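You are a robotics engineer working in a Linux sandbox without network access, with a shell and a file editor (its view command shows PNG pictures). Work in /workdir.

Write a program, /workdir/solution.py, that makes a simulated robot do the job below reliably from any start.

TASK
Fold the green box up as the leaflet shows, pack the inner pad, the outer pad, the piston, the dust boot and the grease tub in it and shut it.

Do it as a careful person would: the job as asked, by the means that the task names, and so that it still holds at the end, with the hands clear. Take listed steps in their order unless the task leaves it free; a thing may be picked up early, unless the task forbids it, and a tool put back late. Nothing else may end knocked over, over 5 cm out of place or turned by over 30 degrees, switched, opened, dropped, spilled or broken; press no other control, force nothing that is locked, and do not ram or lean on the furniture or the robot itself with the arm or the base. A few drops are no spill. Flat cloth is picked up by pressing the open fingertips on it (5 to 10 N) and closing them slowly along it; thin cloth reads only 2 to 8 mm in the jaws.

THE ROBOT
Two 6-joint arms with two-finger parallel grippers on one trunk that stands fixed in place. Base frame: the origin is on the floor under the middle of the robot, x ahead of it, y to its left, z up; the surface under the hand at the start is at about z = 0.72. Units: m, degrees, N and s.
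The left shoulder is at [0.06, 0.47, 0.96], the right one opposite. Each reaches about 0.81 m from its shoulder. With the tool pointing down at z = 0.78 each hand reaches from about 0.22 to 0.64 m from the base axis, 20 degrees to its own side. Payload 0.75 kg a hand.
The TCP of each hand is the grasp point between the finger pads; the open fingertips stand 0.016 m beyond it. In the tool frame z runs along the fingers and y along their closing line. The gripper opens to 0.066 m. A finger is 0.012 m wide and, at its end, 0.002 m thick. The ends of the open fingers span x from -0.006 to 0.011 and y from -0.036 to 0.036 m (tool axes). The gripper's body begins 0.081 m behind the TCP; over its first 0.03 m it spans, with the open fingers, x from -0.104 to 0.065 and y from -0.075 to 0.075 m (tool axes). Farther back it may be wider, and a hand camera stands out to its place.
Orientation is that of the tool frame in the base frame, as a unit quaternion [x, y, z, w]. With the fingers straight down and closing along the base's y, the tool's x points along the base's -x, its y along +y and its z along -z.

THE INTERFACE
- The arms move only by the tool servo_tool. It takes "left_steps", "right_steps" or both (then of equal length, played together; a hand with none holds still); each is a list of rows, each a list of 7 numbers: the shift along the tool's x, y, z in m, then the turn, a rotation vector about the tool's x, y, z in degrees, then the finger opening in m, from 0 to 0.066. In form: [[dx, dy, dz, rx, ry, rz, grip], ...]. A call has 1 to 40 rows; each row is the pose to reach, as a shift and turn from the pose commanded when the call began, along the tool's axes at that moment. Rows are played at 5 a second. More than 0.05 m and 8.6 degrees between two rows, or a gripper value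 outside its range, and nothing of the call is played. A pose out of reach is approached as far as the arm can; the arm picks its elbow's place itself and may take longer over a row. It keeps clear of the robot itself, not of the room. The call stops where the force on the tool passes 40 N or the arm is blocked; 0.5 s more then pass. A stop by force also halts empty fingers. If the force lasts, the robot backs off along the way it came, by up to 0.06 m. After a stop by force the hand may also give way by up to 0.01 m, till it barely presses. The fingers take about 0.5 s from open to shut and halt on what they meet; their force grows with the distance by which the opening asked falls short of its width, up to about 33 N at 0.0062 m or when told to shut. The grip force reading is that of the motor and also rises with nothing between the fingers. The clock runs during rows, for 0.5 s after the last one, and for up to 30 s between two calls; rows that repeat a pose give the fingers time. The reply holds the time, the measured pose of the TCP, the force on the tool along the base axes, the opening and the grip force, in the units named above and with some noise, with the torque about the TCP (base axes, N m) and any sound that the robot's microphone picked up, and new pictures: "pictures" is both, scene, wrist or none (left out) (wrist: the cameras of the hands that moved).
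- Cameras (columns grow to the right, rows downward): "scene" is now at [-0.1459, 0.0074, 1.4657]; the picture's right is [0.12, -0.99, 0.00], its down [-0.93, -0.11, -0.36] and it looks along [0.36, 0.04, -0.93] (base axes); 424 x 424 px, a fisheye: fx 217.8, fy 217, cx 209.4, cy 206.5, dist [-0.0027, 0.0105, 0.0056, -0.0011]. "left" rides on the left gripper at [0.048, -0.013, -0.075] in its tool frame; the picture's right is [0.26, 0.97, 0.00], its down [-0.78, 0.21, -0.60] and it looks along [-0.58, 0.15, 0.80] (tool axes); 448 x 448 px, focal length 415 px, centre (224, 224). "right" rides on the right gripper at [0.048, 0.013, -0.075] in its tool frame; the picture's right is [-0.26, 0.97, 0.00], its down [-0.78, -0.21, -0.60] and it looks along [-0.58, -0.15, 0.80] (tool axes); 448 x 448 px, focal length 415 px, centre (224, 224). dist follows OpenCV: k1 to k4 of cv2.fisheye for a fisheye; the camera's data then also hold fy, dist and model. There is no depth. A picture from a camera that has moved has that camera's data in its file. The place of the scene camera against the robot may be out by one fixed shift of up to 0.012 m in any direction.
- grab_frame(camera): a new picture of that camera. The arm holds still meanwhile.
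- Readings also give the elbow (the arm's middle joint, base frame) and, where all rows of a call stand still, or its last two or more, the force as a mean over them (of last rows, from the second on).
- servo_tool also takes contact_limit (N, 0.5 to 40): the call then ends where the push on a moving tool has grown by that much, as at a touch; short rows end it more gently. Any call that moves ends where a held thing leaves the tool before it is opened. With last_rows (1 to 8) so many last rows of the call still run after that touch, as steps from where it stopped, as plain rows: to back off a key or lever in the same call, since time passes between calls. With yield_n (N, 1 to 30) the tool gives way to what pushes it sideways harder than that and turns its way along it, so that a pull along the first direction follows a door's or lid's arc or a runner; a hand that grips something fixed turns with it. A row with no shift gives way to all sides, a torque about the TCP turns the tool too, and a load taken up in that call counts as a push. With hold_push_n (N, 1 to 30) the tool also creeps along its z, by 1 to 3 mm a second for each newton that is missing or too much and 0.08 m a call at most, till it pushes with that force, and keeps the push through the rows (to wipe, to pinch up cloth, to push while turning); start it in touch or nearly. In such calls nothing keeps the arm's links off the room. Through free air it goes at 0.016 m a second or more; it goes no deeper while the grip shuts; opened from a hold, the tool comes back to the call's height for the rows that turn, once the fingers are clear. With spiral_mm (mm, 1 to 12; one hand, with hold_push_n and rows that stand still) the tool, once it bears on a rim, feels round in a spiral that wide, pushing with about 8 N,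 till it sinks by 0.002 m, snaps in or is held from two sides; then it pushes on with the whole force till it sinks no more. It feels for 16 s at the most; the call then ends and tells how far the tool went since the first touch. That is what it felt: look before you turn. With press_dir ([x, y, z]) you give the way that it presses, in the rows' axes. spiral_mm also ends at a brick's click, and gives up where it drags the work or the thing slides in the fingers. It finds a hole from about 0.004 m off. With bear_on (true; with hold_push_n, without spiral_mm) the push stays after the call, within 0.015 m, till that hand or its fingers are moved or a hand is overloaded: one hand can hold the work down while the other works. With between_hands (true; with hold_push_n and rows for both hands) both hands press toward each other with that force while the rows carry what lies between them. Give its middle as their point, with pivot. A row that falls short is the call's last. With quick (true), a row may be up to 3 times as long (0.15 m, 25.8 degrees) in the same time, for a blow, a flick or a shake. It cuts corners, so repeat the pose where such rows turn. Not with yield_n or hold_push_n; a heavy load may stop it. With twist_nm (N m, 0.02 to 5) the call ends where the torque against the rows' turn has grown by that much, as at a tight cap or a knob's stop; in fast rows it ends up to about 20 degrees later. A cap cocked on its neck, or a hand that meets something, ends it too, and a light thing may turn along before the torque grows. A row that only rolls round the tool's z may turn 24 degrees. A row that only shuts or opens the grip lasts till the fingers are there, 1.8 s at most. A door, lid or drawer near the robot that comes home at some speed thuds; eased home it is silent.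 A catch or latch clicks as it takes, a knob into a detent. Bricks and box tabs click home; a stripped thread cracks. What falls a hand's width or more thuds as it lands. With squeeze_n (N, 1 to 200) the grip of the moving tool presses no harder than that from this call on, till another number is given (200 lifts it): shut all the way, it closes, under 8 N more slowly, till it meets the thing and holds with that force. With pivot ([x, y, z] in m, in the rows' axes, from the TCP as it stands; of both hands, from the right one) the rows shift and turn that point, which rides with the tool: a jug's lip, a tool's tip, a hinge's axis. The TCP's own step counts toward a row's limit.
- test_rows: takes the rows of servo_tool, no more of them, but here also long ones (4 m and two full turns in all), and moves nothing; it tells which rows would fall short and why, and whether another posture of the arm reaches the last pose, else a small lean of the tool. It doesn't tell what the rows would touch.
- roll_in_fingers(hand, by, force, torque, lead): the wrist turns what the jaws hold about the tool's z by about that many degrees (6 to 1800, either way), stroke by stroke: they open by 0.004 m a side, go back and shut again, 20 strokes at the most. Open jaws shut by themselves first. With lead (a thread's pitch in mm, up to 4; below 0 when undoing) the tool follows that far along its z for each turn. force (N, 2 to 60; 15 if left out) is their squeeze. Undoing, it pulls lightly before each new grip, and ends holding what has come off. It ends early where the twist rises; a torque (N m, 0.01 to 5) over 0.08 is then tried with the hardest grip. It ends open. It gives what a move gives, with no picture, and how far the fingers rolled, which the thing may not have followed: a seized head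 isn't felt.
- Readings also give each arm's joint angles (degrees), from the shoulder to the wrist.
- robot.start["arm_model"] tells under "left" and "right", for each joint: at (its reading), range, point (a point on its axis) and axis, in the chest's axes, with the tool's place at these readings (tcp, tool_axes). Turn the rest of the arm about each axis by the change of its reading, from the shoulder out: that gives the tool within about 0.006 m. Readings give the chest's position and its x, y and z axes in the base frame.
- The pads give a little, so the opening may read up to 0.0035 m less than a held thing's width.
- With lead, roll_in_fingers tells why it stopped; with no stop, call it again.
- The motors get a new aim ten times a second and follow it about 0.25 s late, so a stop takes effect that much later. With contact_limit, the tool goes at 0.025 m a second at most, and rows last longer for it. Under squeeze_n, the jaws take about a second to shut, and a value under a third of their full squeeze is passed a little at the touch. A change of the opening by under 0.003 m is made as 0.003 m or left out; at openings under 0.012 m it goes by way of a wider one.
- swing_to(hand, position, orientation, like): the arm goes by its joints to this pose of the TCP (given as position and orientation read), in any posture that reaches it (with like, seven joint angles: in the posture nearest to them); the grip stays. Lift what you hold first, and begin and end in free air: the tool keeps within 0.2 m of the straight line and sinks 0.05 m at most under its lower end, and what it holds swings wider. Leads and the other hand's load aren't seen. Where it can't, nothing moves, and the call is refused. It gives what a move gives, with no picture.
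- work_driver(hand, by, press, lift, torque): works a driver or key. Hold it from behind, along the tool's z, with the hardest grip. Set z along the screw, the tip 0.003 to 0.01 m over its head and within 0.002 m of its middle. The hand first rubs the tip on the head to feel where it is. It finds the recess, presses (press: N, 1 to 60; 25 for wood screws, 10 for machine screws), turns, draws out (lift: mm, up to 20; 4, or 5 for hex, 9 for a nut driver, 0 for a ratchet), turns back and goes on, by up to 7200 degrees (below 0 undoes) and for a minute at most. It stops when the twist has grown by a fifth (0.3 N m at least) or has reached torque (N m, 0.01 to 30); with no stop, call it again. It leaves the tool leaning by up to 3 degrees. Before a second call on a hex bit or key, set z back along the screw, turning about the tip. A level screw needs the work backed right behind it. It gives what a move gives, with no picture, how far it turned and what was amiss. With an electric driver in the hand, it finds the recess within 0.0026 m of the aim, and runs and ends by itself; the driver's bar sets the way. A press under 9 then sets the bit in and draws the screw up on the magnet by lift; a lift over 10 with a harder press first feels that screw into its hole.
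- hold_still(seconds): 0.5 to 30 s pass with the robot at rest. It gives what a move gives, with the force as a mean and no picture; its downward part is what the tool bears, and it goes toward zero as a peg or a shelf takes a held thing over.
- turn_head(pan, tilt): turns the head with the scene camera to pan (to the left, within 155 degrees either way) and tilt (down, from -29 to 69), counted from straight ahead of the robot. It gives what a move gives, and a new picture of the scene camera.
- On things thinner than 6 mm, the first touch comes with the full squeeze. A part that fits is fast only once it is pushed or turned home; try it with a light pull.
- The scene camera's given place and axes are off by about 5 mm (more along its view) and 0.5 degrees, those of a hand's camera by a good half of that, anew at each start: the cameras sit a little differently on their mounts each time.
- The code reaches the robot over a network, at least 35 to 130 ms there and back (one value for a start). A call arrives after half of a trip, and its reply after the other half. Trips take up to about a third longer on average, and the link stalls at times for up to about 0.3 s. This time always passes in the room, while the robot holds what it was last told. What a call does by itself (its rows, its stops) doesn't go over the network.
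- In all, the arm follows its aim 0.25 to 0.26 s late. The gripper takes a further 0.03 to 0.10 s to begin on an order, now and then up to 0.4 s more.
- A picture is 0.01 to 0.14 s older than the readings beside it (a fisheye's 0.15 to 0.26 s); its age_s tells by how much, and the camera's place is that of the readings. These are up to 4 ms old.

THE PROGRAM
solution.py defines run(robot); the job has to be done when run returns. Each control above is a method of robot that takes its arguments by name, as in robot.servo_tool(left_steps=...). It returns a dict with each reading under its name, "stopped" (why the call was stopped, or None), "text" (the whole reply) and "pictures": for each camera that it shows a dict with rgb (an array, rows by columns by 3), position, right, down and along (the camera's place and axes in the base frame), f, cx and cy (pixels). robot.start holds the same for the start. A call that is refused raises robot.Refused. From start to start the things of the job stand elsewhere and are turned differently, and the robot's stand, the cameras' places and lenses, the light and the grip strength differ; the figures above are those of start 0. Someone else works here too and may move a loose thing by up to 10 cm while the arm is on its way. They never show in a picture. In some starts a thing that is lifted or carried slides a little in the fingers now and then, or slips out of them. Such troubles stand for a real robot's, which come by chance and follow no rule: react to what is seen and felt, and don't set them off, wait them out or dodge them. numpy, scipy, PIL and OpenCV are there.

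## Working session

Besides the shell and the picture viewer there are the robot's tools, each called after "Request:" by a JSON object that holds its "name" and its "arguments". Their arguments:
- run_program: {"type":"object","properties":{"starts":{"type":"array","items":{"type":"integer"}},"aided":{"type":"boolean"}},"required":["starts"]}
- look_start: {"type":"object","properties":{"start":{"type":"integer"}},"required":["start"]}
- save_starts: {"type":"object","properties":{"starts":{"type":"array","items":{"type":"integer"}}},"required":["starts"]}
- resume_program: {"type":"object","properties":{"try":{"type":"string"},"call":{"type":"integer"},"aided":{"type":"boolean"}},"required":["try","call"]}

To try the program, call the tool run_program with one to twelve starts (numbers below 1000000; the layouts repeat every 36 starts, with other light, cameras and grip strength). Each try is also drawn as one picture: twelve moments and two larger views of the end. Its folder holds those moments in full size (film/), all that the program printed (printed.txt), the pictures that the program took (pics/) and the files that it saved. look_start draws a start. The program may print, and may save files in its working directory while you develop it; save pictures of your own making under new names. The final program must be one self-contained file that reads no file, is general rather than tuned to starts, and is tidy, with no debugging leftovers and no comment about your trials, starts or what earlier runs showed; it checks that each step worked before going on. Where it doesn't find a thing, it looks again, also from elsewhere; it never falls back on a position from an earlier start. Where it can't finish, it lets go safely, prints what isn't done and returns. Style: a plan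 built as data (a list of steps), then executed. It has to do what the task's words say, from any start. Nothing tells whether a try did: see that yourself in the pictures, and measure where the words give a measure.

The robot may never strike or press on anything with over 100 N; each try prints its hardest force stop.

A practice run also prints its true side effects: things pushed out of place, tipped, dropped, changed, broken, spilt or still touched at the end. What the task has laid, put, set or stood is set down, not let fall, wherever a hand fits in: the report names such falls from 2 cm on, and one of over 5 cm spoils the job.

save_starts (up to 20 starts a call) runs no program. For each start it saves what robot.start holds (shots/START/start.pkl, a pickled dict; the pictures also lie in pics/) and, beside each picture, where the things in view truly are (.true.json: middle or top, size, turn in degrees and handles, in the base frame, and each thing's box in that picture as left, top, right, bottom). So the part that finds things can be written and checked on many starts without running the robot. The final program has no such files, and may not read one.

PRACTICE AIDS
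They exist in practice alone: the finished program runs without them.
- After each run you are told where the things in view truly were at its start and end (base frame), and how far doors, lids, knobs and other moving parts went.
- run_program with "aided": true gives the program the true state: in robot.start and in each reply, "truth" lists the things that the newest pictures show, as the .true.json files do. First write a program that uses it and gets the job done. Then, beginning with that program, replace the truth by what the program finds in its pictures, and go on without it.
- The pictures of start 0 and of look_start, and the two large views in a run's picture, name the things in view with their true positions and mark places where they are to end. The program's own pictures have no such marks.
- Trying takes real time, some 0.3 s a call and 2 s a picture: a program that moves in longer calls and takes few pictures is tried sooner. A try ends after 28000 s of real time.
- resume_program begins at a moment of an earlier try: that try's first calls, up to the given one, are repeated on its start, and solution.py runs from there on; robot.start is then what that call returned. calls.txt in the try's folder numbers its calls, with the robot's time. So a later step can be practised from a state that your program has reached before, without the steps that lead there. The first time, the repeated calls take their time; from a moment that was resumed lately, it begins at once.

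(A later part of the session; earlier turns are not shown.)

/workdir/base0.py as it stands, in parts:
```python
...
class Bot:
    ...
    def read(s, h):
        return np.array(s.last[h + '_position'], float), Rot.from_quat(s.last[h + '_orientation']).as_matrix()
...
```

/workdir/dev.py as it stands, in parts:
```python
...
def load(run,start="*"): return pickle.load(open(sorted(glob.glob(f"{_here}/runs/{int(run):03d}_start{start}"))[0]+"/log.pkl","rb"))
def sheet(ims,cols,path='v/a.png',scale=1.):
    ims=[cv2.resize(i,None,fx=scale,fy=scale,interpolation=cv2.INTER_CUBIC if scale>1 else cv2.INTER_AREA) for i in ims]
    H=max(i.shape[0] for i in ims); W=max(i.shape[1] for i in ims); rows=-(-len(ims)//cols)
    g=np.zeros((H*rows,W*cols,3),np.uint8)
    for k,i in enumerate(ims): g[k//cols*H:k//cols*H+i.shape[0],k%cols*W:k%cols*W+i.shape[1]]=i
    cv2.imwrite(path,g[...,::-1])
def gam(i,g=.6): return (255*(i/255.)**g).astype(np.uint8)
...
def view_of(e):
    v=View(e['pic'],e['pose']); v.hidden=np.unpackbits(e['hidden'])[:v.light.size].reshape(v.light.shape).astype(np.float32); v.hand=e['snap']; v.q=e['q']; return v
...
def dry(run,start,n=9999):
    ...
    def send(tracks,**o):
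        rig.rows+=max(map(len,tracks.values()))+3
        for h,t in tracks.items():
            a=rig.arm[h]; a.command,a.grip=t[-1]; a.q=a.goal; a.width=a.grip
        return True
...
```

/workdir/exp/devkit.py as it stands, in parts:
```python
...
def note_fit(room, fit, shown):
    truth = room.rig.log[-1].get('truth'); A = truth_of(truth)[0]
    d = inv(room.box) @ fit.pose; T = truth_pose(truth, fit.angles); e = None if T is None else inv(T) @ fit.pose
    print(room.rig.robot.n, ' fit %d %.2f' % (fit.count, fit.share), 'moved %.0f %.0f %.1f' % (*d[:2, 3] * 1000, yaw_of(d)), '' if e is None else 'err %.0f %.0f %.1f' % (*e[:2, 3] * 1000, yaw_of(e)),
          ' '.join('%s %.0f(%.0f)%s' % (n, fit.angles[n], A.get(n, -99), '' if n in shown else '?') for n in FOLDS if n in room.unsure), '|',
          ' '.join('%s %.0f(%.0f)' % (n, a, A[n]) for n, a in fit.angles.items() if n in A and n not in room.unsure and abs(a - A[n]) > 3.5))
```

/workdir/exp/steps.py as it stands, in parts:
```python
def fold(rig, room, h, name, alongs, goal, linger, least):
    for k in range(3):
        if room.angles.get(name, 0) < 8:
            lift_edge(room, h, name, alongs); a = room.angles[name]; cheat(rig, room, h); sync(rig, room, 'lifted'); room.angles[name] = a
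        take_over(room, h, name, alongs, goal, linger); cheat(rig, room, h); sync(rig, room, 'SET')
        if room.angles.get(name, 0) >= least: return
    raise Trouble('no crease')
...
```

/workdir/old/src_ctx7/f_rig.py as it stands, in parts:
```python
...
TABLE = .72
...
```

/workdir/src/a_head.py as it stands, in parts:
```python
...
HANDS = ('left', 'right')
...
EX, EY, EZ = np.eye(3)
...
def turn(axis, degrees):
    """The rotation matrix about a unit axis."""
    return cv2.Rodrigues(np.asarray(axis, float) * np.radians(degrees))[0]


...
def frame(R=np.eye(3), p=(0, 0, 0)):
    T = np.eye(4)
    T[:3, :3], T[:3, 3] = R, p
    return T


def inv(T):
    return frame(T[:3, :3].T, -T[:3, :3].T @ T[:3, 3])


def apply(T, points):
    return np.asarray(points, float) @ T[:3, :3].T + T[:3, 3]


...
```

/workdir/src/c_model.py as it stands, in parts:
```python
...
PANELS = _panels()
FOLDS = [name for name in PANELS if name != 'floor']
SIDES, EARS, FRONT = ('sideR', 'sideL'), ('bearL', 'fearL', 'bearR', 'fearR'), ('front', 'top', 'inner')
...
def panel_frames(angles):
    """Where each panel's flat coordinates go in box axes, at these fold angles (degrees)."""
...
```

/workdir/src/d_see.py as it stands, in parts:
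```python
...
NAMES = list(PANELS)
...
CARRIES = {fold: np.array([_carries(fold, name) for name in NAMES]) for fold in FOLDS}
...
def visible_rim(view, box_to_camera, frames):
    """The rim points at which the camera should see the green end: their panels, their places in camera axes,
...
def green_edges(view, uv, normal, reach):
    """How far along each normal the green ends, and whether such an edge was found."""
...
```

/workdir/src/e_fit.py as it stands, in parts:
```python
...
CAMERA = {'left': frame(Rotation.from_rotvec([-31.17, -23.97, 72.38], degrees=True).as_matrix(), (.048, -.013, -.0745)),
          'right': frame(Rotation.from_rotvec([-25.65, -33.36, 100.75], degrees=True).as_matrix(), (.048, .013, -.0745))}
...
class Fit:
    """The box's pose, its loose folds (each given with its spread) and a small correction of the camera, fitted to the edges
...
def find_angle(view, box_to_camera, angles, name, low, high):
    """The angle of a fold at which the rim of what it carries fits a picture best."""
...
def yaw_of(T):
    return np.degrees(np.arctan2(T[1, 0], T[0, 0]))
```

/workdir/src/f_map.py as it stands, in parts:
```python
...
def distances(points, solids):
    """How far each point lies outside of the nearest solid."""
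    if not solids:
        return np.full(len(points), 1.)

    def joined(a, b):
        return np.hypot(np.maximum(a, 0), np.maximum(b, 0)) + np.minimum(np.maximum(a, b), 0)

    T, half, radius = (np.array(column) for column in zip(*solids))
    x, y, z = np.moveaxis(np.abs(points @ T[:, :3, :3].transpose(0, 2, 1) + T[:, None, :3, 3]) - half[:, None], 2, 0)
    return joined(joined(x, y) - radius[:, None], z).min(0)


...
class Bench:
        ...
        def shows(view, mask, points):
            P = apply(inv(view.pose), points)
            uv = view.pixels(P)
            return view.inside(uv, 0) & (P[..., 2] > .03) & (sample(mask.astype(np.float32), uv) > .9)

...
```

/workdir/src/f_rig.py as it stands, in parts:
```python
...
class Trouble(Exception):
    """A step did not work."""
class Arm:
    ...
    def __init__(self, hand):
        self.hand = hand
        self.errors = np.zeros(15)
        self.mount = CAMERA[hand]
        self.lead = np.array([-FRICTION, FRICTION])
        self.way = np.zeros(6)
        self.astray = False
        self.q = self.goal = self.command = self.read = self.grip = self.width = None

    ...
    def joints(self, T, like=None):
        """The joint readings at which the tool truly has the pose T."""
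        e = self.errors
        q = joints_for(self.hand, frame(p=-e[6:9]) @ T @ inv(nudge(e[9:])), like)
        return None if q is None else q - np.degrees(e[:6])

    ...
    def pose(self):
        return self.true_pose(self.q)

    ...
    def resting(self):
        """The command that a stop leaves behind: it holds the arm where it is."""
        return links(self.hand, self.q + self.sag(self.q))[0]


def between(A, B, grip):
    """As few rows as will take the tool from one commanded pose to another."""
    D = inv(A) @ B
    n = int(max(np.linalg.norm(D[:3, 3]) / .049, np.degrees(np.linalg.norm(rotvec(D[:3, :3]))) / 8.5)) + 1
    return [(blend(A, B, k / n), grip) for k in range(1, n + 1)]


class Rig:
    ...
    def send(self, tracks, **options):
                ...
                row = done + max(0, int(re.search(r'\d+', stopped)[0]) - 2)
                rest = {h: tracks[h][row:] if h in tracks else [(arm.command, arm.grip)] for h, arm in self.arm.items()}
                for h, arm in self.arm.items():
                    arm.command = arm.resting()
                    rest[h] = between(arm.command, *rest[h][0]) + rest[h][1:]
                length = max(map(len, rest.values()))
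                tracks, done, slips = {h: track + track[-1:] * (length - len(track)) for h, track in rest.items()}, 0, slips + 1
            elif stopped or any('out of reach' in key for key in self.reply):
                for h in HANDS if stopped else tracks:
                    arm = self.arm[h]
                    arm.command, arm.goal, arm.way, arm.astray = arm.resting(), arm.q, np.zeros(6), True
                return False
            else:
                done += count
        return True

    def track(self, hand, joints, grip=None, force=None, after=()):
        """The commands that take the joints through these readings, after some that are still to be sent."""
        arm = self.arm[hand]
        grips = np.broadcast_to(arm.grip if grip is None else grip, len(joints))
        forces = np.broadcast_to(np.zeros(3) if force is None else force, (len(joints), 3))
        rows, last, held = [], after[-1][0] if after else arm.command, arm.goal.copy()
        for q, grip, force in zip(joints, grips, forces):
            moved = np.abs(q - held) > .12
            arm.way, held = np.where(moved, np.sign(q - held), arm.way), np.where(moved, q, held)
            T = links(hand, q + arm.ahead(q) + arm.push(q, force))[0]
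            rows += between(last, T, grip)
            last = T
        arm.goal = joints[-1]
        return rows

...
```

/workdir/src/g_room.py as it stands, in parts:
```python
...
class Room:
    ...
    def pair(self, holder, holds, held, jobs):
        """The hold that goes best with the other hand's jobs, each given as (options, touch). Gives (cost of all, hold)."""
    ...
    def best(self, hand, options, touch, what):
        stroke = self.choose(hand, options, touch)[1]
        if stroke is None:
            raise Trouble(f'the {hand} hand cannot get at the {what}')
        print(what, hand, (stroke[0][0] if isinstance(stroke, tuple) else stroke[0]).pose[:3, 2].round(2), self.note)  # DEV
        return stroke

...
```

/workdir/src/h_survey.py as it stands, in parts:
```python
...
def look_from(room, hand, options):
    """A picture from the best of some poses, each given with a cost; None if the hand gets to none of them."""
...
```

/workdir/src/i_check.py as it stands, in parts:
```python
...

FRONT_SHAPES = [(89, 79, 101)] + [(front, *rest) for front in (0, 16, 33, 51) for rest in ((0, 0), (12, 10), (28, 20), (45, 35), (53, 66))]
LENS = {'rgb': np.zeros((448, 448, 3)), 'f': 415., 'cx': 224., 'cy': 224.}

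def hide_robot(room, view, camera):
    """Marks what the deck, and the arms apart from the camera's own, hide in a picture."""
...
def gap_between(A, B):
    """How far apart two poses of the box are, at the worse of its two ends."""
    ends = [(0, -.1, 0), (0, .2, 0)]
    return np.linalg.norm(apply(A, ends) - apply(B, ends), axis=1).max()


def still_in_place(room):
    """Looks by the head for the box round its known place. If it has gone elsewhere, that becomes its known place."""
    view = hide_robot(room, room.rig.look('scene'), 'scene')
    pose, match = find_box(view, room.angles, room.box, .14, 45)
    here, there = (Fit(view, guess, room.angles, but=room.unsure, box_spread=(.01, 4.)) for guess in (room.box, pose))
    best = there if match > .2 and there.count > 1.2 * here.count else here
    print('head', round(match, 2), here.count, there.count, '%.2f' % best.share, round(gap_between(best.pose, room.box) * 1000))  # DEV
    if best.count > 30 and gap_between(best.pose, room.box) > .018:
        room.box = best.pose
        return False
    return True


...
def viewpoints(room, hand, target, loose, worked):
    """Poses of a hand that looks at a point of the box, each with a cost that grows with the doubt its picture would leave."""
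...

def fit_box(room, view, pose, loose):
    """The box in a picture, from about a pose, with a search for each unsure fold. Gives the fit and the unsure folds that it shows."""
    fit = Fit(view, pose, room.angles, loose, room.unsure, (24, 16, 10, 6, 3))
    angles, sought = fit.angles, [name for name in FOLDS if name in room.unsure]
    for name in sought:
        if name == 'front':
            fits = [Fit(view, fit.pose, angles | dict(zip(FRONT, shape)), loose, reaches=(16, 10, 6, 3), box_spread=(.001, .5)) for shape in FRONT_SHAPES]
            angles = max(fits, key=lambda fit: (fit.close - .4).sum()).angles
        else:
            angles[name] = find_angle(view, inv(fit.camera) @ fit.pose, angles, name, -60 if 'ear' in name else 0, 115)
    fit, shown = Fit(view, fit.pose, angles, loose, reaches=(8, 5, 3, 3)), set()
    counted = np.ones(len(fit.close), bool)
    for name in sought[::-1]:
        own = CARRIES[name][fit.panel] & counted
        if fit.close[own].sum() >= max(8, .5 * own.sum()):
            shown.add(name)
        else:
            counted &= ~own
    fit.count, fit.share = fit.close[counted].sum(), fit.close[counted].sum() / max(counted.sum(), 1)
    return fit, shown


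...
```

```bash
cd /workdir; mkdir -p old/src_ctx11 && cp src/*.py old/src_ctx11/; python3 - <<'E'
import re
def sub(path, a, b, n=1):
    s=open(path).read(); assert s.count(a)>=1,(path,a); open(path,'w').write(s.replace(a,b) if n==0 else s.replace(a,b,n))
# --- rig: a hand that bears on something takes its push up again after a stop
sub('src/f_rig.py',"        self.astray = False\n","        self.astray = self.bearing = False\n")
sub('src/f_rig.py',"""                for h in HANDS if stopped else tracks:
                    arm = self.arm[h]
                    arm.command, arm.goal, arm.way, arm.astray = arm.resting(), arm.q, np.zeros(6), True
                return False
""","""                self.recover(tracks, stopped)
                return False
""")
sub('src/f_rig.py',"""    def track(self, hand, joints,""","""    def recover(self, moved, stopped):
        \"\"\"After a call that fell short. A stop also takes the push off a hand that only held the work down, so that is put on again.\"\"\"
        for h in moved:
            arm = self.arm[h]
            arm.command, arm.goal, arm.way, arm.astray, arm.bearing = arm.resting(), arm.q, np.zeros(6), True, False
        for h in set(HANDS) - set(moved) if stopped else ():
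            arm = self.arm[h]
            before, arm.command, arm.astray = arm.command, arm.resting(), True
            if arm.bearing:
                self.send({h: between(arm.command, before, arm.grip) + [(before, arm.grip)]})

    def track(self, hand, joints,""")
sub('src/f_rig.py',"        arm.goal = joints[-1]\n        return rows","        arm.goal, arm.bearing = joints[-1], forces[-1].any()\n        return rows")
# --- distances without the large temporary
sub('src/f_map.py',"""    T, half, radius = (np.array(column)""","""    if len(points) * len(solids) > 3e5 and len(solids) > 1:
        return np.minimum(distances(points, solids[::2]), distances(points, solids[1::2]))
    T, half, radius = (np.array(column)""")
s=open('src/i_check.py').read()
a=s.index('def fit_box'); 
s=s[:a]+'''def merit(fit):
    return (fit.close - .4).sum()


def fit_box(room, view, pose, loose):
    """The box in a picture, from about a pose, with a search for each unsure fold. Gives the fit and the unsure folds that it shows."""
    fit = Fit(view, pose, room.angles, loose, room.unsure, (24, 16, 10, 6, 3))
    for far in (.01, .022, .036):
        if fit.share < .78:
            shifts = [frame(p=turn(EZ, bearing) @ EX * far) for bearing in range(0, 360, 45)]
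            rough = max((Fit(view, shift @ pose, room.angles, (), room.unsure, (16, 10, 6, 3)) for shift in shifts), key=merit)
            fit = max(fit, Fit(view, rough.pose, room.angles, loose, room.unsure, (8, 5, 3)), key=merit)
    angles, sought = fit.angles, [name for name in FOLDS if name in room.unsure]
    for name in sought:
        if name in SHAPES:
            fits = [Fit(view, fit.pose, angles | dict(zip(CHAIN[name], shape)), loose, reaches=(16, 10, 6, 3), box_spread=(.001, .5)) for shape in SHAPES[name]]
            angles = max(fits, key=merit).angles
        else:
            angles[name] = find_angle(view, inv(fit.camera) @ fit.pose, angles, name, *((-60, 115) if name in EARS else (0, 102)))
    fit, shown = Fit(view, fit.pose, angles, loose, reaches=(8, 5, 3, 3)), set()
    counted = np.ones(len(fit.close), bool)
    for name in sought[::-1]:
        own = CARRIES[name][fit.panel] & counted
        if fit.close[own].sum() >= max(8, .5 * own.sum()):
            shown.add(name)
        else:
            counted &= ~own
    fit.count, fit.share = fit.close[counted].sum(), fit.close[counted].sum() / max(counted.sum(), 1)
    return fit, shown


def loose_folds(room):
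    """The folds that may have changed, each with its spread."""
    loose = {name: 4. for name, angle in room.angles.items() if abs(angle) > 2} | dict.fromkeys(room.unsure, 8.)
    return loose | {name: 6. for first in room.unsure for name in CHAIN.get(first, ())[1:] if name not in room.unsure}


def inspect(room, hand, worked=(), near=('floor',)):
    """Measures the box's pose, and its folds, by a hand's camera. The folds in worked have to show in the picture.
    A poor fit, or one far from the known place, counts only when a second picture bears it out."""
    room.unsure |= set(worked)
    tried, known, backed = [], [room.box], False
    for _ in range(5):
        frames, loose = panel_frames(room.angles), loose_folds(room)
        target = apply(room.box, np.mean([apply(frames[name], (*PANELS[name][3].mean(0), 0)) for name in worked or near], 0))
        options = [(cost, pose) for cost, pose in viewpoints(room, hand, target, loose, worked)
                   if all(np.linalg.norm((pose @ CAMERA[hand])[:3, 3] - eye) > .08 for eye in tried)]
        view = look_from(room, hand, options)
        if view is None:
            break
        tried.append(hide_robot(room, view, hand).pose[:3, 3])
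        fit, shown = max((fit_box(room, view, pose, loose) for pose in known), key=lambda pair: pair[0].count)
        note_fit(room, fit, shown)  # DEV
        if fit.count > 50 and fit.share > .6:
            moved, room.box = gap_between(room.box, fit.pose), frame(turn(EZ, yaw_of(fit.pose)), (*fit.pose[:2, 3], TABLE))
            if shown >= set(worked) and (fit.share > .72 and moved < .03 or backed and moved < .01):
                room.unsure -= shown
                room.angles |= {name: angle for name, angle in fit.angles.items() if not any(CARRIES[other][NAMES.index(name)] for other in room.unsure)}
                return
            known, backed = [room.box], True
        elif not still_in_place(room):
            known, backed = [known[0], room.box], False
    raise Trouble('the box does not look as it should')
'''
s=s.replace("""FRONT_SHAPES = [(89, 79, 101)] + [(front, *rest) for front in (0, 16, 33, 51) for rest in ((0, 0), (12, 10), (28, 20), (45, 35), (53, 66))]
""","""# Folds that move together, and the shapes from which they are sought.
CHAIN = {'front': FRONT, 'back': ('back', 'lid')}
SHAPES = {'front': [(89, 79, 101)] + [(front, *rest) for front in (0, 16, 33, 51) for rest in ((0, 0), (12, 10), (28, 20), (45, 35), (53, 66))],
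          'back': [(88, 93), (89, 80), (89, 68), (89, 58), (76, 72)] + [(back, lid) for back in (0, 10, 20, 32, 45, 58) for lid in (2, 15, 30, 45)]}
""").replace("gap_between(best.pose, room.box) > .018","gap_between(best.pose, room.box) > .027")
open('src/i_check.py','w').write(s)
E
cat > /tmp/i1.py <<'E'
import sys; sys.path.insert(0,'/workdir')
from dev import *
import time
def go(run,s,lo=0,hi=9999,only=None,unsure=None):
    L=load(run,s); n=0
    lines={int(l.split()[0]):l for l in open(f'/workdir/runs/{run:03d}_start{s}/printed.txt') if ' fit ' in l}
    for e in L:
        if 'reply' in e: n=e['n']; last=e
        elif 'snap' in e and e['snap']!='scene' and lo<=n<=hi and n+1 in lines and (only is None or float(lines[n+1].split()[3])<only):
            rig,room=dry(run,s,n); v=hide_robot(room,view_of(e),e['snap'])
            if unsure: room.unsure=set(unsure)
            t=time.time(); fit,shown=fit_box(room,v,room.box,loose_folds(room)); t=time.time()-t
            print('OLD',s,lines[n+1].strip()[:130]); rig.log=[e]; rig.robot=type('R',(),dict(n=n+1)); print('NEW',s,'%.1fs'%t,end=' '); note_fit(room,fit,shown)
go(69,0,250,296,unsure=['sideL','fearL','bearL'])
for s in (3,10,20,26,34): go(69,s,only=.72)
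E
python3 /tmp/i1.py
```

```text
OLD 0 256  fit 16 0.20 moved 0 -5 -3.7 err -75 4 -0.4 sideL 50(27)? fearL -25(-1)? bearL -2(0)? |
NEW 0 1.8s 256  fit 57 0.58 moved 53 -8 -3.2 err -22 4 0.1 sideL 46(27) fearL -8(-1)? bearL 3(0)? | 
OLD 0 259  fit 88 0.86 moved 5 3 0.1 err -7 1 -0.2 sideL 27(27) fearL -1(-1) bearL -3(0) |
NEW 0 1.0s 259  fit 88 0.86 moved 5 3 0.1 err -7 1 -0.2 sideL 27(27) fearL -1(-1) bearL -3(0) | 
OLD 0 273  fit 99 0.65 moved 21 1 -1.8 err -27 2 -2.0 sideL 112(37) fearL 1(-1)? bearL -17(0)? |
NEW 0 1.9s 273  fit 179 0.87 moved 38 0 0.1 err -11 1 -0.1 sideL 37(37) fearL -1(-1) bearL 1(0) | 
OLD 0 290  fit 53 0.23 moved 11 -1 0.2 err -22 4 0.2 fearL 21(-99)? bearL 10(0)? | sideL 110(36)
NEW 0 2.1s 290  fit 146 0.90 moved 27 -2 0.2 err -6 2 0.2 sideL 7(36) fearL 15(-99)? bearL -23(0) | 
OLD 0 293  fit 111 0.51 moved 7 -1 0.2 err -7 2 0.0 fearL -19(-1)? bearL -60(0)? | sideL 111(36)
NEW 0 1.4s 293  fit 130 0.92 moved 7 -1 0.2 err -7 2 0.0 sideL 37(36) fearL -60(-1)? bearL -60(0)? | 
OLD 0 296  fit 178 0.62 moved 7 -1 0.0 err -7 1 -0.1 fearL 10(-1)? bearL 1(0)? | sideL 112(36)
NEW 0 1.5s 296  fit 202 0.96 moved 7 -1 0.1 err -7 1 -0.1 sideL 9(36) fearL -58(-1)? bearL -31(0) | 
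OLD 3 277  fit 203 0.61 moved 11 -5 -3.1 err 4 2 0.3  | sideL 81(92)
NEW 3 1.1s 277  fit 230 0.71 moved 11 -4 -3.1 err 3 3 0.3  | 
OLD 3 566  fit 182 0.71 moved 0 0 0.4 err 6 2 0.8  | wingL 97(93)
NEW 3 1.0s 566  fit 182 0.71 moved 0 0 0.4 err 6 2 0.8  | wingL 97(93)
OLD 3 598  fit 197 0.67 moved 0 0 -0.1 err 6 3 0.6  | wingL 97(93)
NEW 3 1.1s 598  fit 191 0.65 moved 1 0 -0.0 err 6 3 0.7  | wingL 97(93)
OLD 10 442  fit 162 0.71 moved 5 4 0.2 err 11 2 -0.1 front 93(90) |
NEW 10 1.0s 442  fit 159 0.70 moved 5 4 0.1 err 11 2 -0.1 front 93(90) | 
OLD 10 690  fit 159 0.56 moved 18 -1 2.7 err 9 -3 0.5  | sideL 79(91) bearL 85(89) front 94(90)
NEW 10 1.2s 690  fit 208 0.76 moved 18 -0 2.4 err 10 -3 0.2  | bearL 85(89) front 93(90)
OLD 20 364  fit 74 0.65 moved 5 2 -1.0 err 3 -3 -2.0 fearL 91(90) |
NEW 20 0.4s 364  fit 74 0.65 moved 5 2 -1.0 err 3 -3 -2.0 fearL 91(90) | 
OLD 20 445  fit 181 0.57 moved 9 1 -1.7 err -5 -3 -0.3  | sideL 79(90) fearL 98(90)
NEW 20 0.1s 445  fit 181 0.57 moved 9 1 -1.7 err -5 -3 -0.3  | sideL 79(90) fearL 98(90)
OLD 20 460  fit 231 0.70 moved 2 -2 -1.3 err -6 -3 -0.4  |
NEW 20 1.0s 460  fit 231 0.70 moved 2 -2 -1.3 err -6 -3 -0.4  | 
OLD 20 504  fit 240 0.68 moved -6 -5 -0.6 err -5 -3 -0.4  |
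NEW 20 1.1s 504  fit 240 0.68 moved -6 -5 -0.6 err -5 -3 -0.4  | 
OLD 20 516  fit 238 0.67 moved 2 1 -0.2 err -5 -3 -0.4  |
NEW 20 1.1s 516  fit 239 0.67 moved 2 1 -0.2 err -5 -3 -0.4  | 
OLD 20 531  fit 107 0.66 moved -2 -5 -0.2 err -2 -6 -0.5 sideR 88(88) |
NEW 20 0.4s 531  fit 145 0.90 moved -2 3 -0.0 err -2 2 -0.4 sideR 88(88) | 
OLD 20 587  fit 233 0.65 moved 0 -1 0.3 err -5 -3 -0.3  | top 6(10)
NEW 20 1.0s 587  fit 203 0.64 moved 0 0 0.2 err -5 -3 -0.4  | top 6(10)
OLD 26 467  fit 120 0.71 moved 2 -5 -0.9 err 1 -3 -0.1 front 86(90)? | sideL 87(92)
NEW 26 1.0s 467  fit 167 0.68 moved 2 -5 -0.9 err 1 -3 -0.1 front 86(90) | sideL 87(92)
OLD 34 274  fit 194 0.61 moved 11 -2 -0.7 err -2 -0 0.1  | sideL 80(92) fearL 97(91)
NEW 34 1.0s 274  fit 245 0.75 moved 11 -2 -0.8 err -2 -0 0.0  | 
OLD 34 286  fit 198 0.60 moved -1 1 -0.5 err -2 -0 -0.1  | sideL 84(92) fearL 96(91)
NEW 34 1.0s 286  fit 194 0.76 moved -1 1 -0.3 err -3 -1 0.1  | sideL 81(92) fearL 99(91)
```

```bash
cd /workdir; cat > /tmp/i2.py <<'E'
import sys; sys.path.insert(0,'/workdir')
from dev import *
def one(run,s,call):
    n=0
    for e in load(run,s):
        if 'reply' in e: n=e['n']
        elif 'snap' in e and e['snap']!='scene' and n+1==call:
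            rig,room=dry(run,s,n); v=hide_robot(room,view_of(e),e['snap'])
            fit,shown=fit_box(room,v,room.box,loose_folds(room))
            im=cv2.resize(gam(np.clip(v.rgb,0,255),.65),None,fx=1.6,fy=1.6,interpolation=cv2.INTER_CUBIC)
            panel,P,uv,nn=visible_rim(v,inv(fit.camera)@fit.pose,panel_frames(fit.angles)); off,found=green_edges(v,uv,nn,3)
            for (a,b),ok in zip((uv+.5)*1.6-.5,found&(np.abs(off)<1.2)): cv2.circle(im,(int(round(a)),int(round(b))),2,(0,255,255) if ok else (255,0,255),-1)
            return im
sheet([one(*map(int,a.split(':'))) for a in sys.argv[1:]],2)
E
python3 /tmp/i2.py 69:34:286 69:3:598
```

```text
(no output)
```

View /workdir/v/a.png

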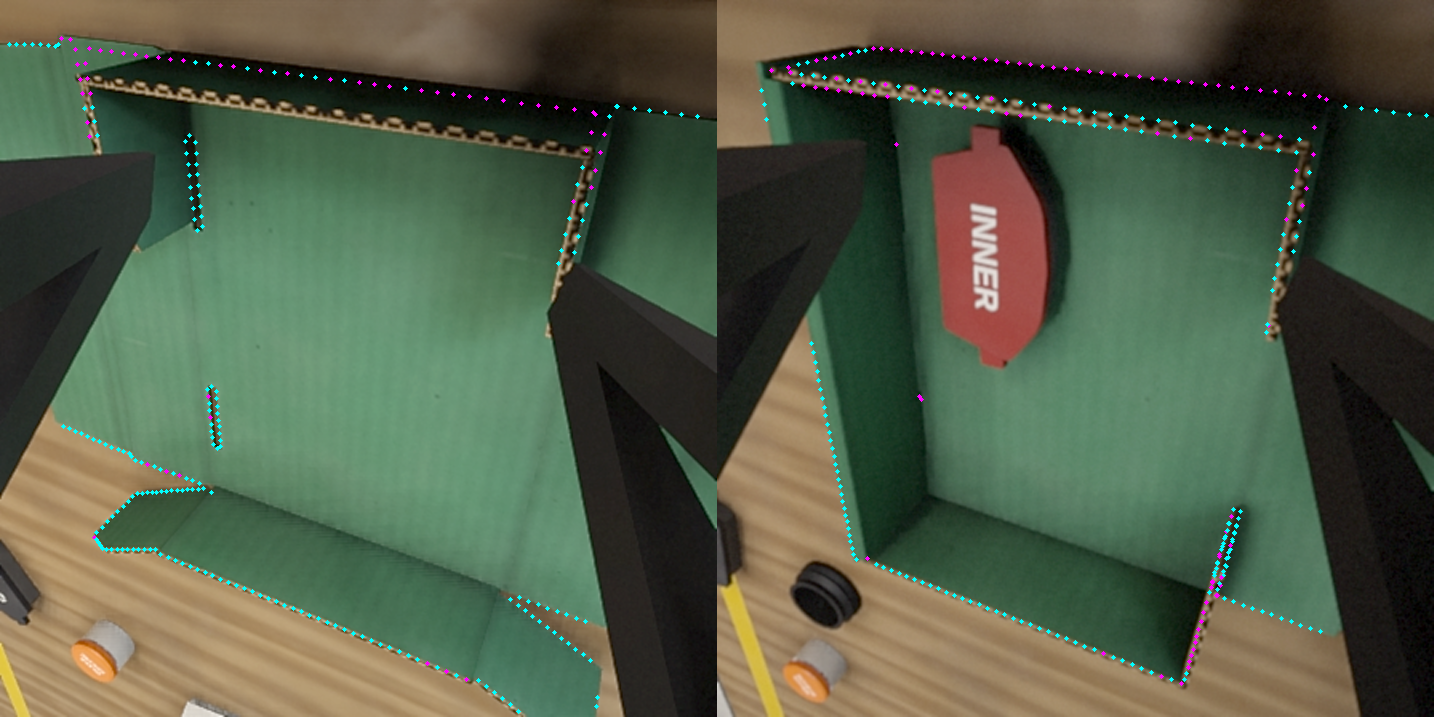

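```bash
cd /workdir; ls; wc -l src/*
```

```text
__pycache__
base0.py
build.sh
bundle.py
cal4.pkl
calfit.py
dev.py
errfit.py
exp
geo.py
old
pics
rect.py
runs
shots
solution.py
src
start0
sumry.sh
tab.py
tipfit.py
top.py
v
    63 src/a_head.py
    51 src/b_kin.py
    48 src/c_model.py
   159 src/d_see.py
   151 src/e_fit.py
   110 src/e_parts.py
    87 src/f_map.py
   301 src/f_rig.py
   171 src/g_room.py
    99 src/h_survey.py
   132 src/i_check.py
   129 src/k_shift.py
   146 src/m_crease.py
   110 src/n_ears.py
   166 src/o_front.py
   104 src/p_lid.py
   185 src/q_parts.py
    11 src/r_stage.py
    51 src/s_plan.py
  2274 total
```

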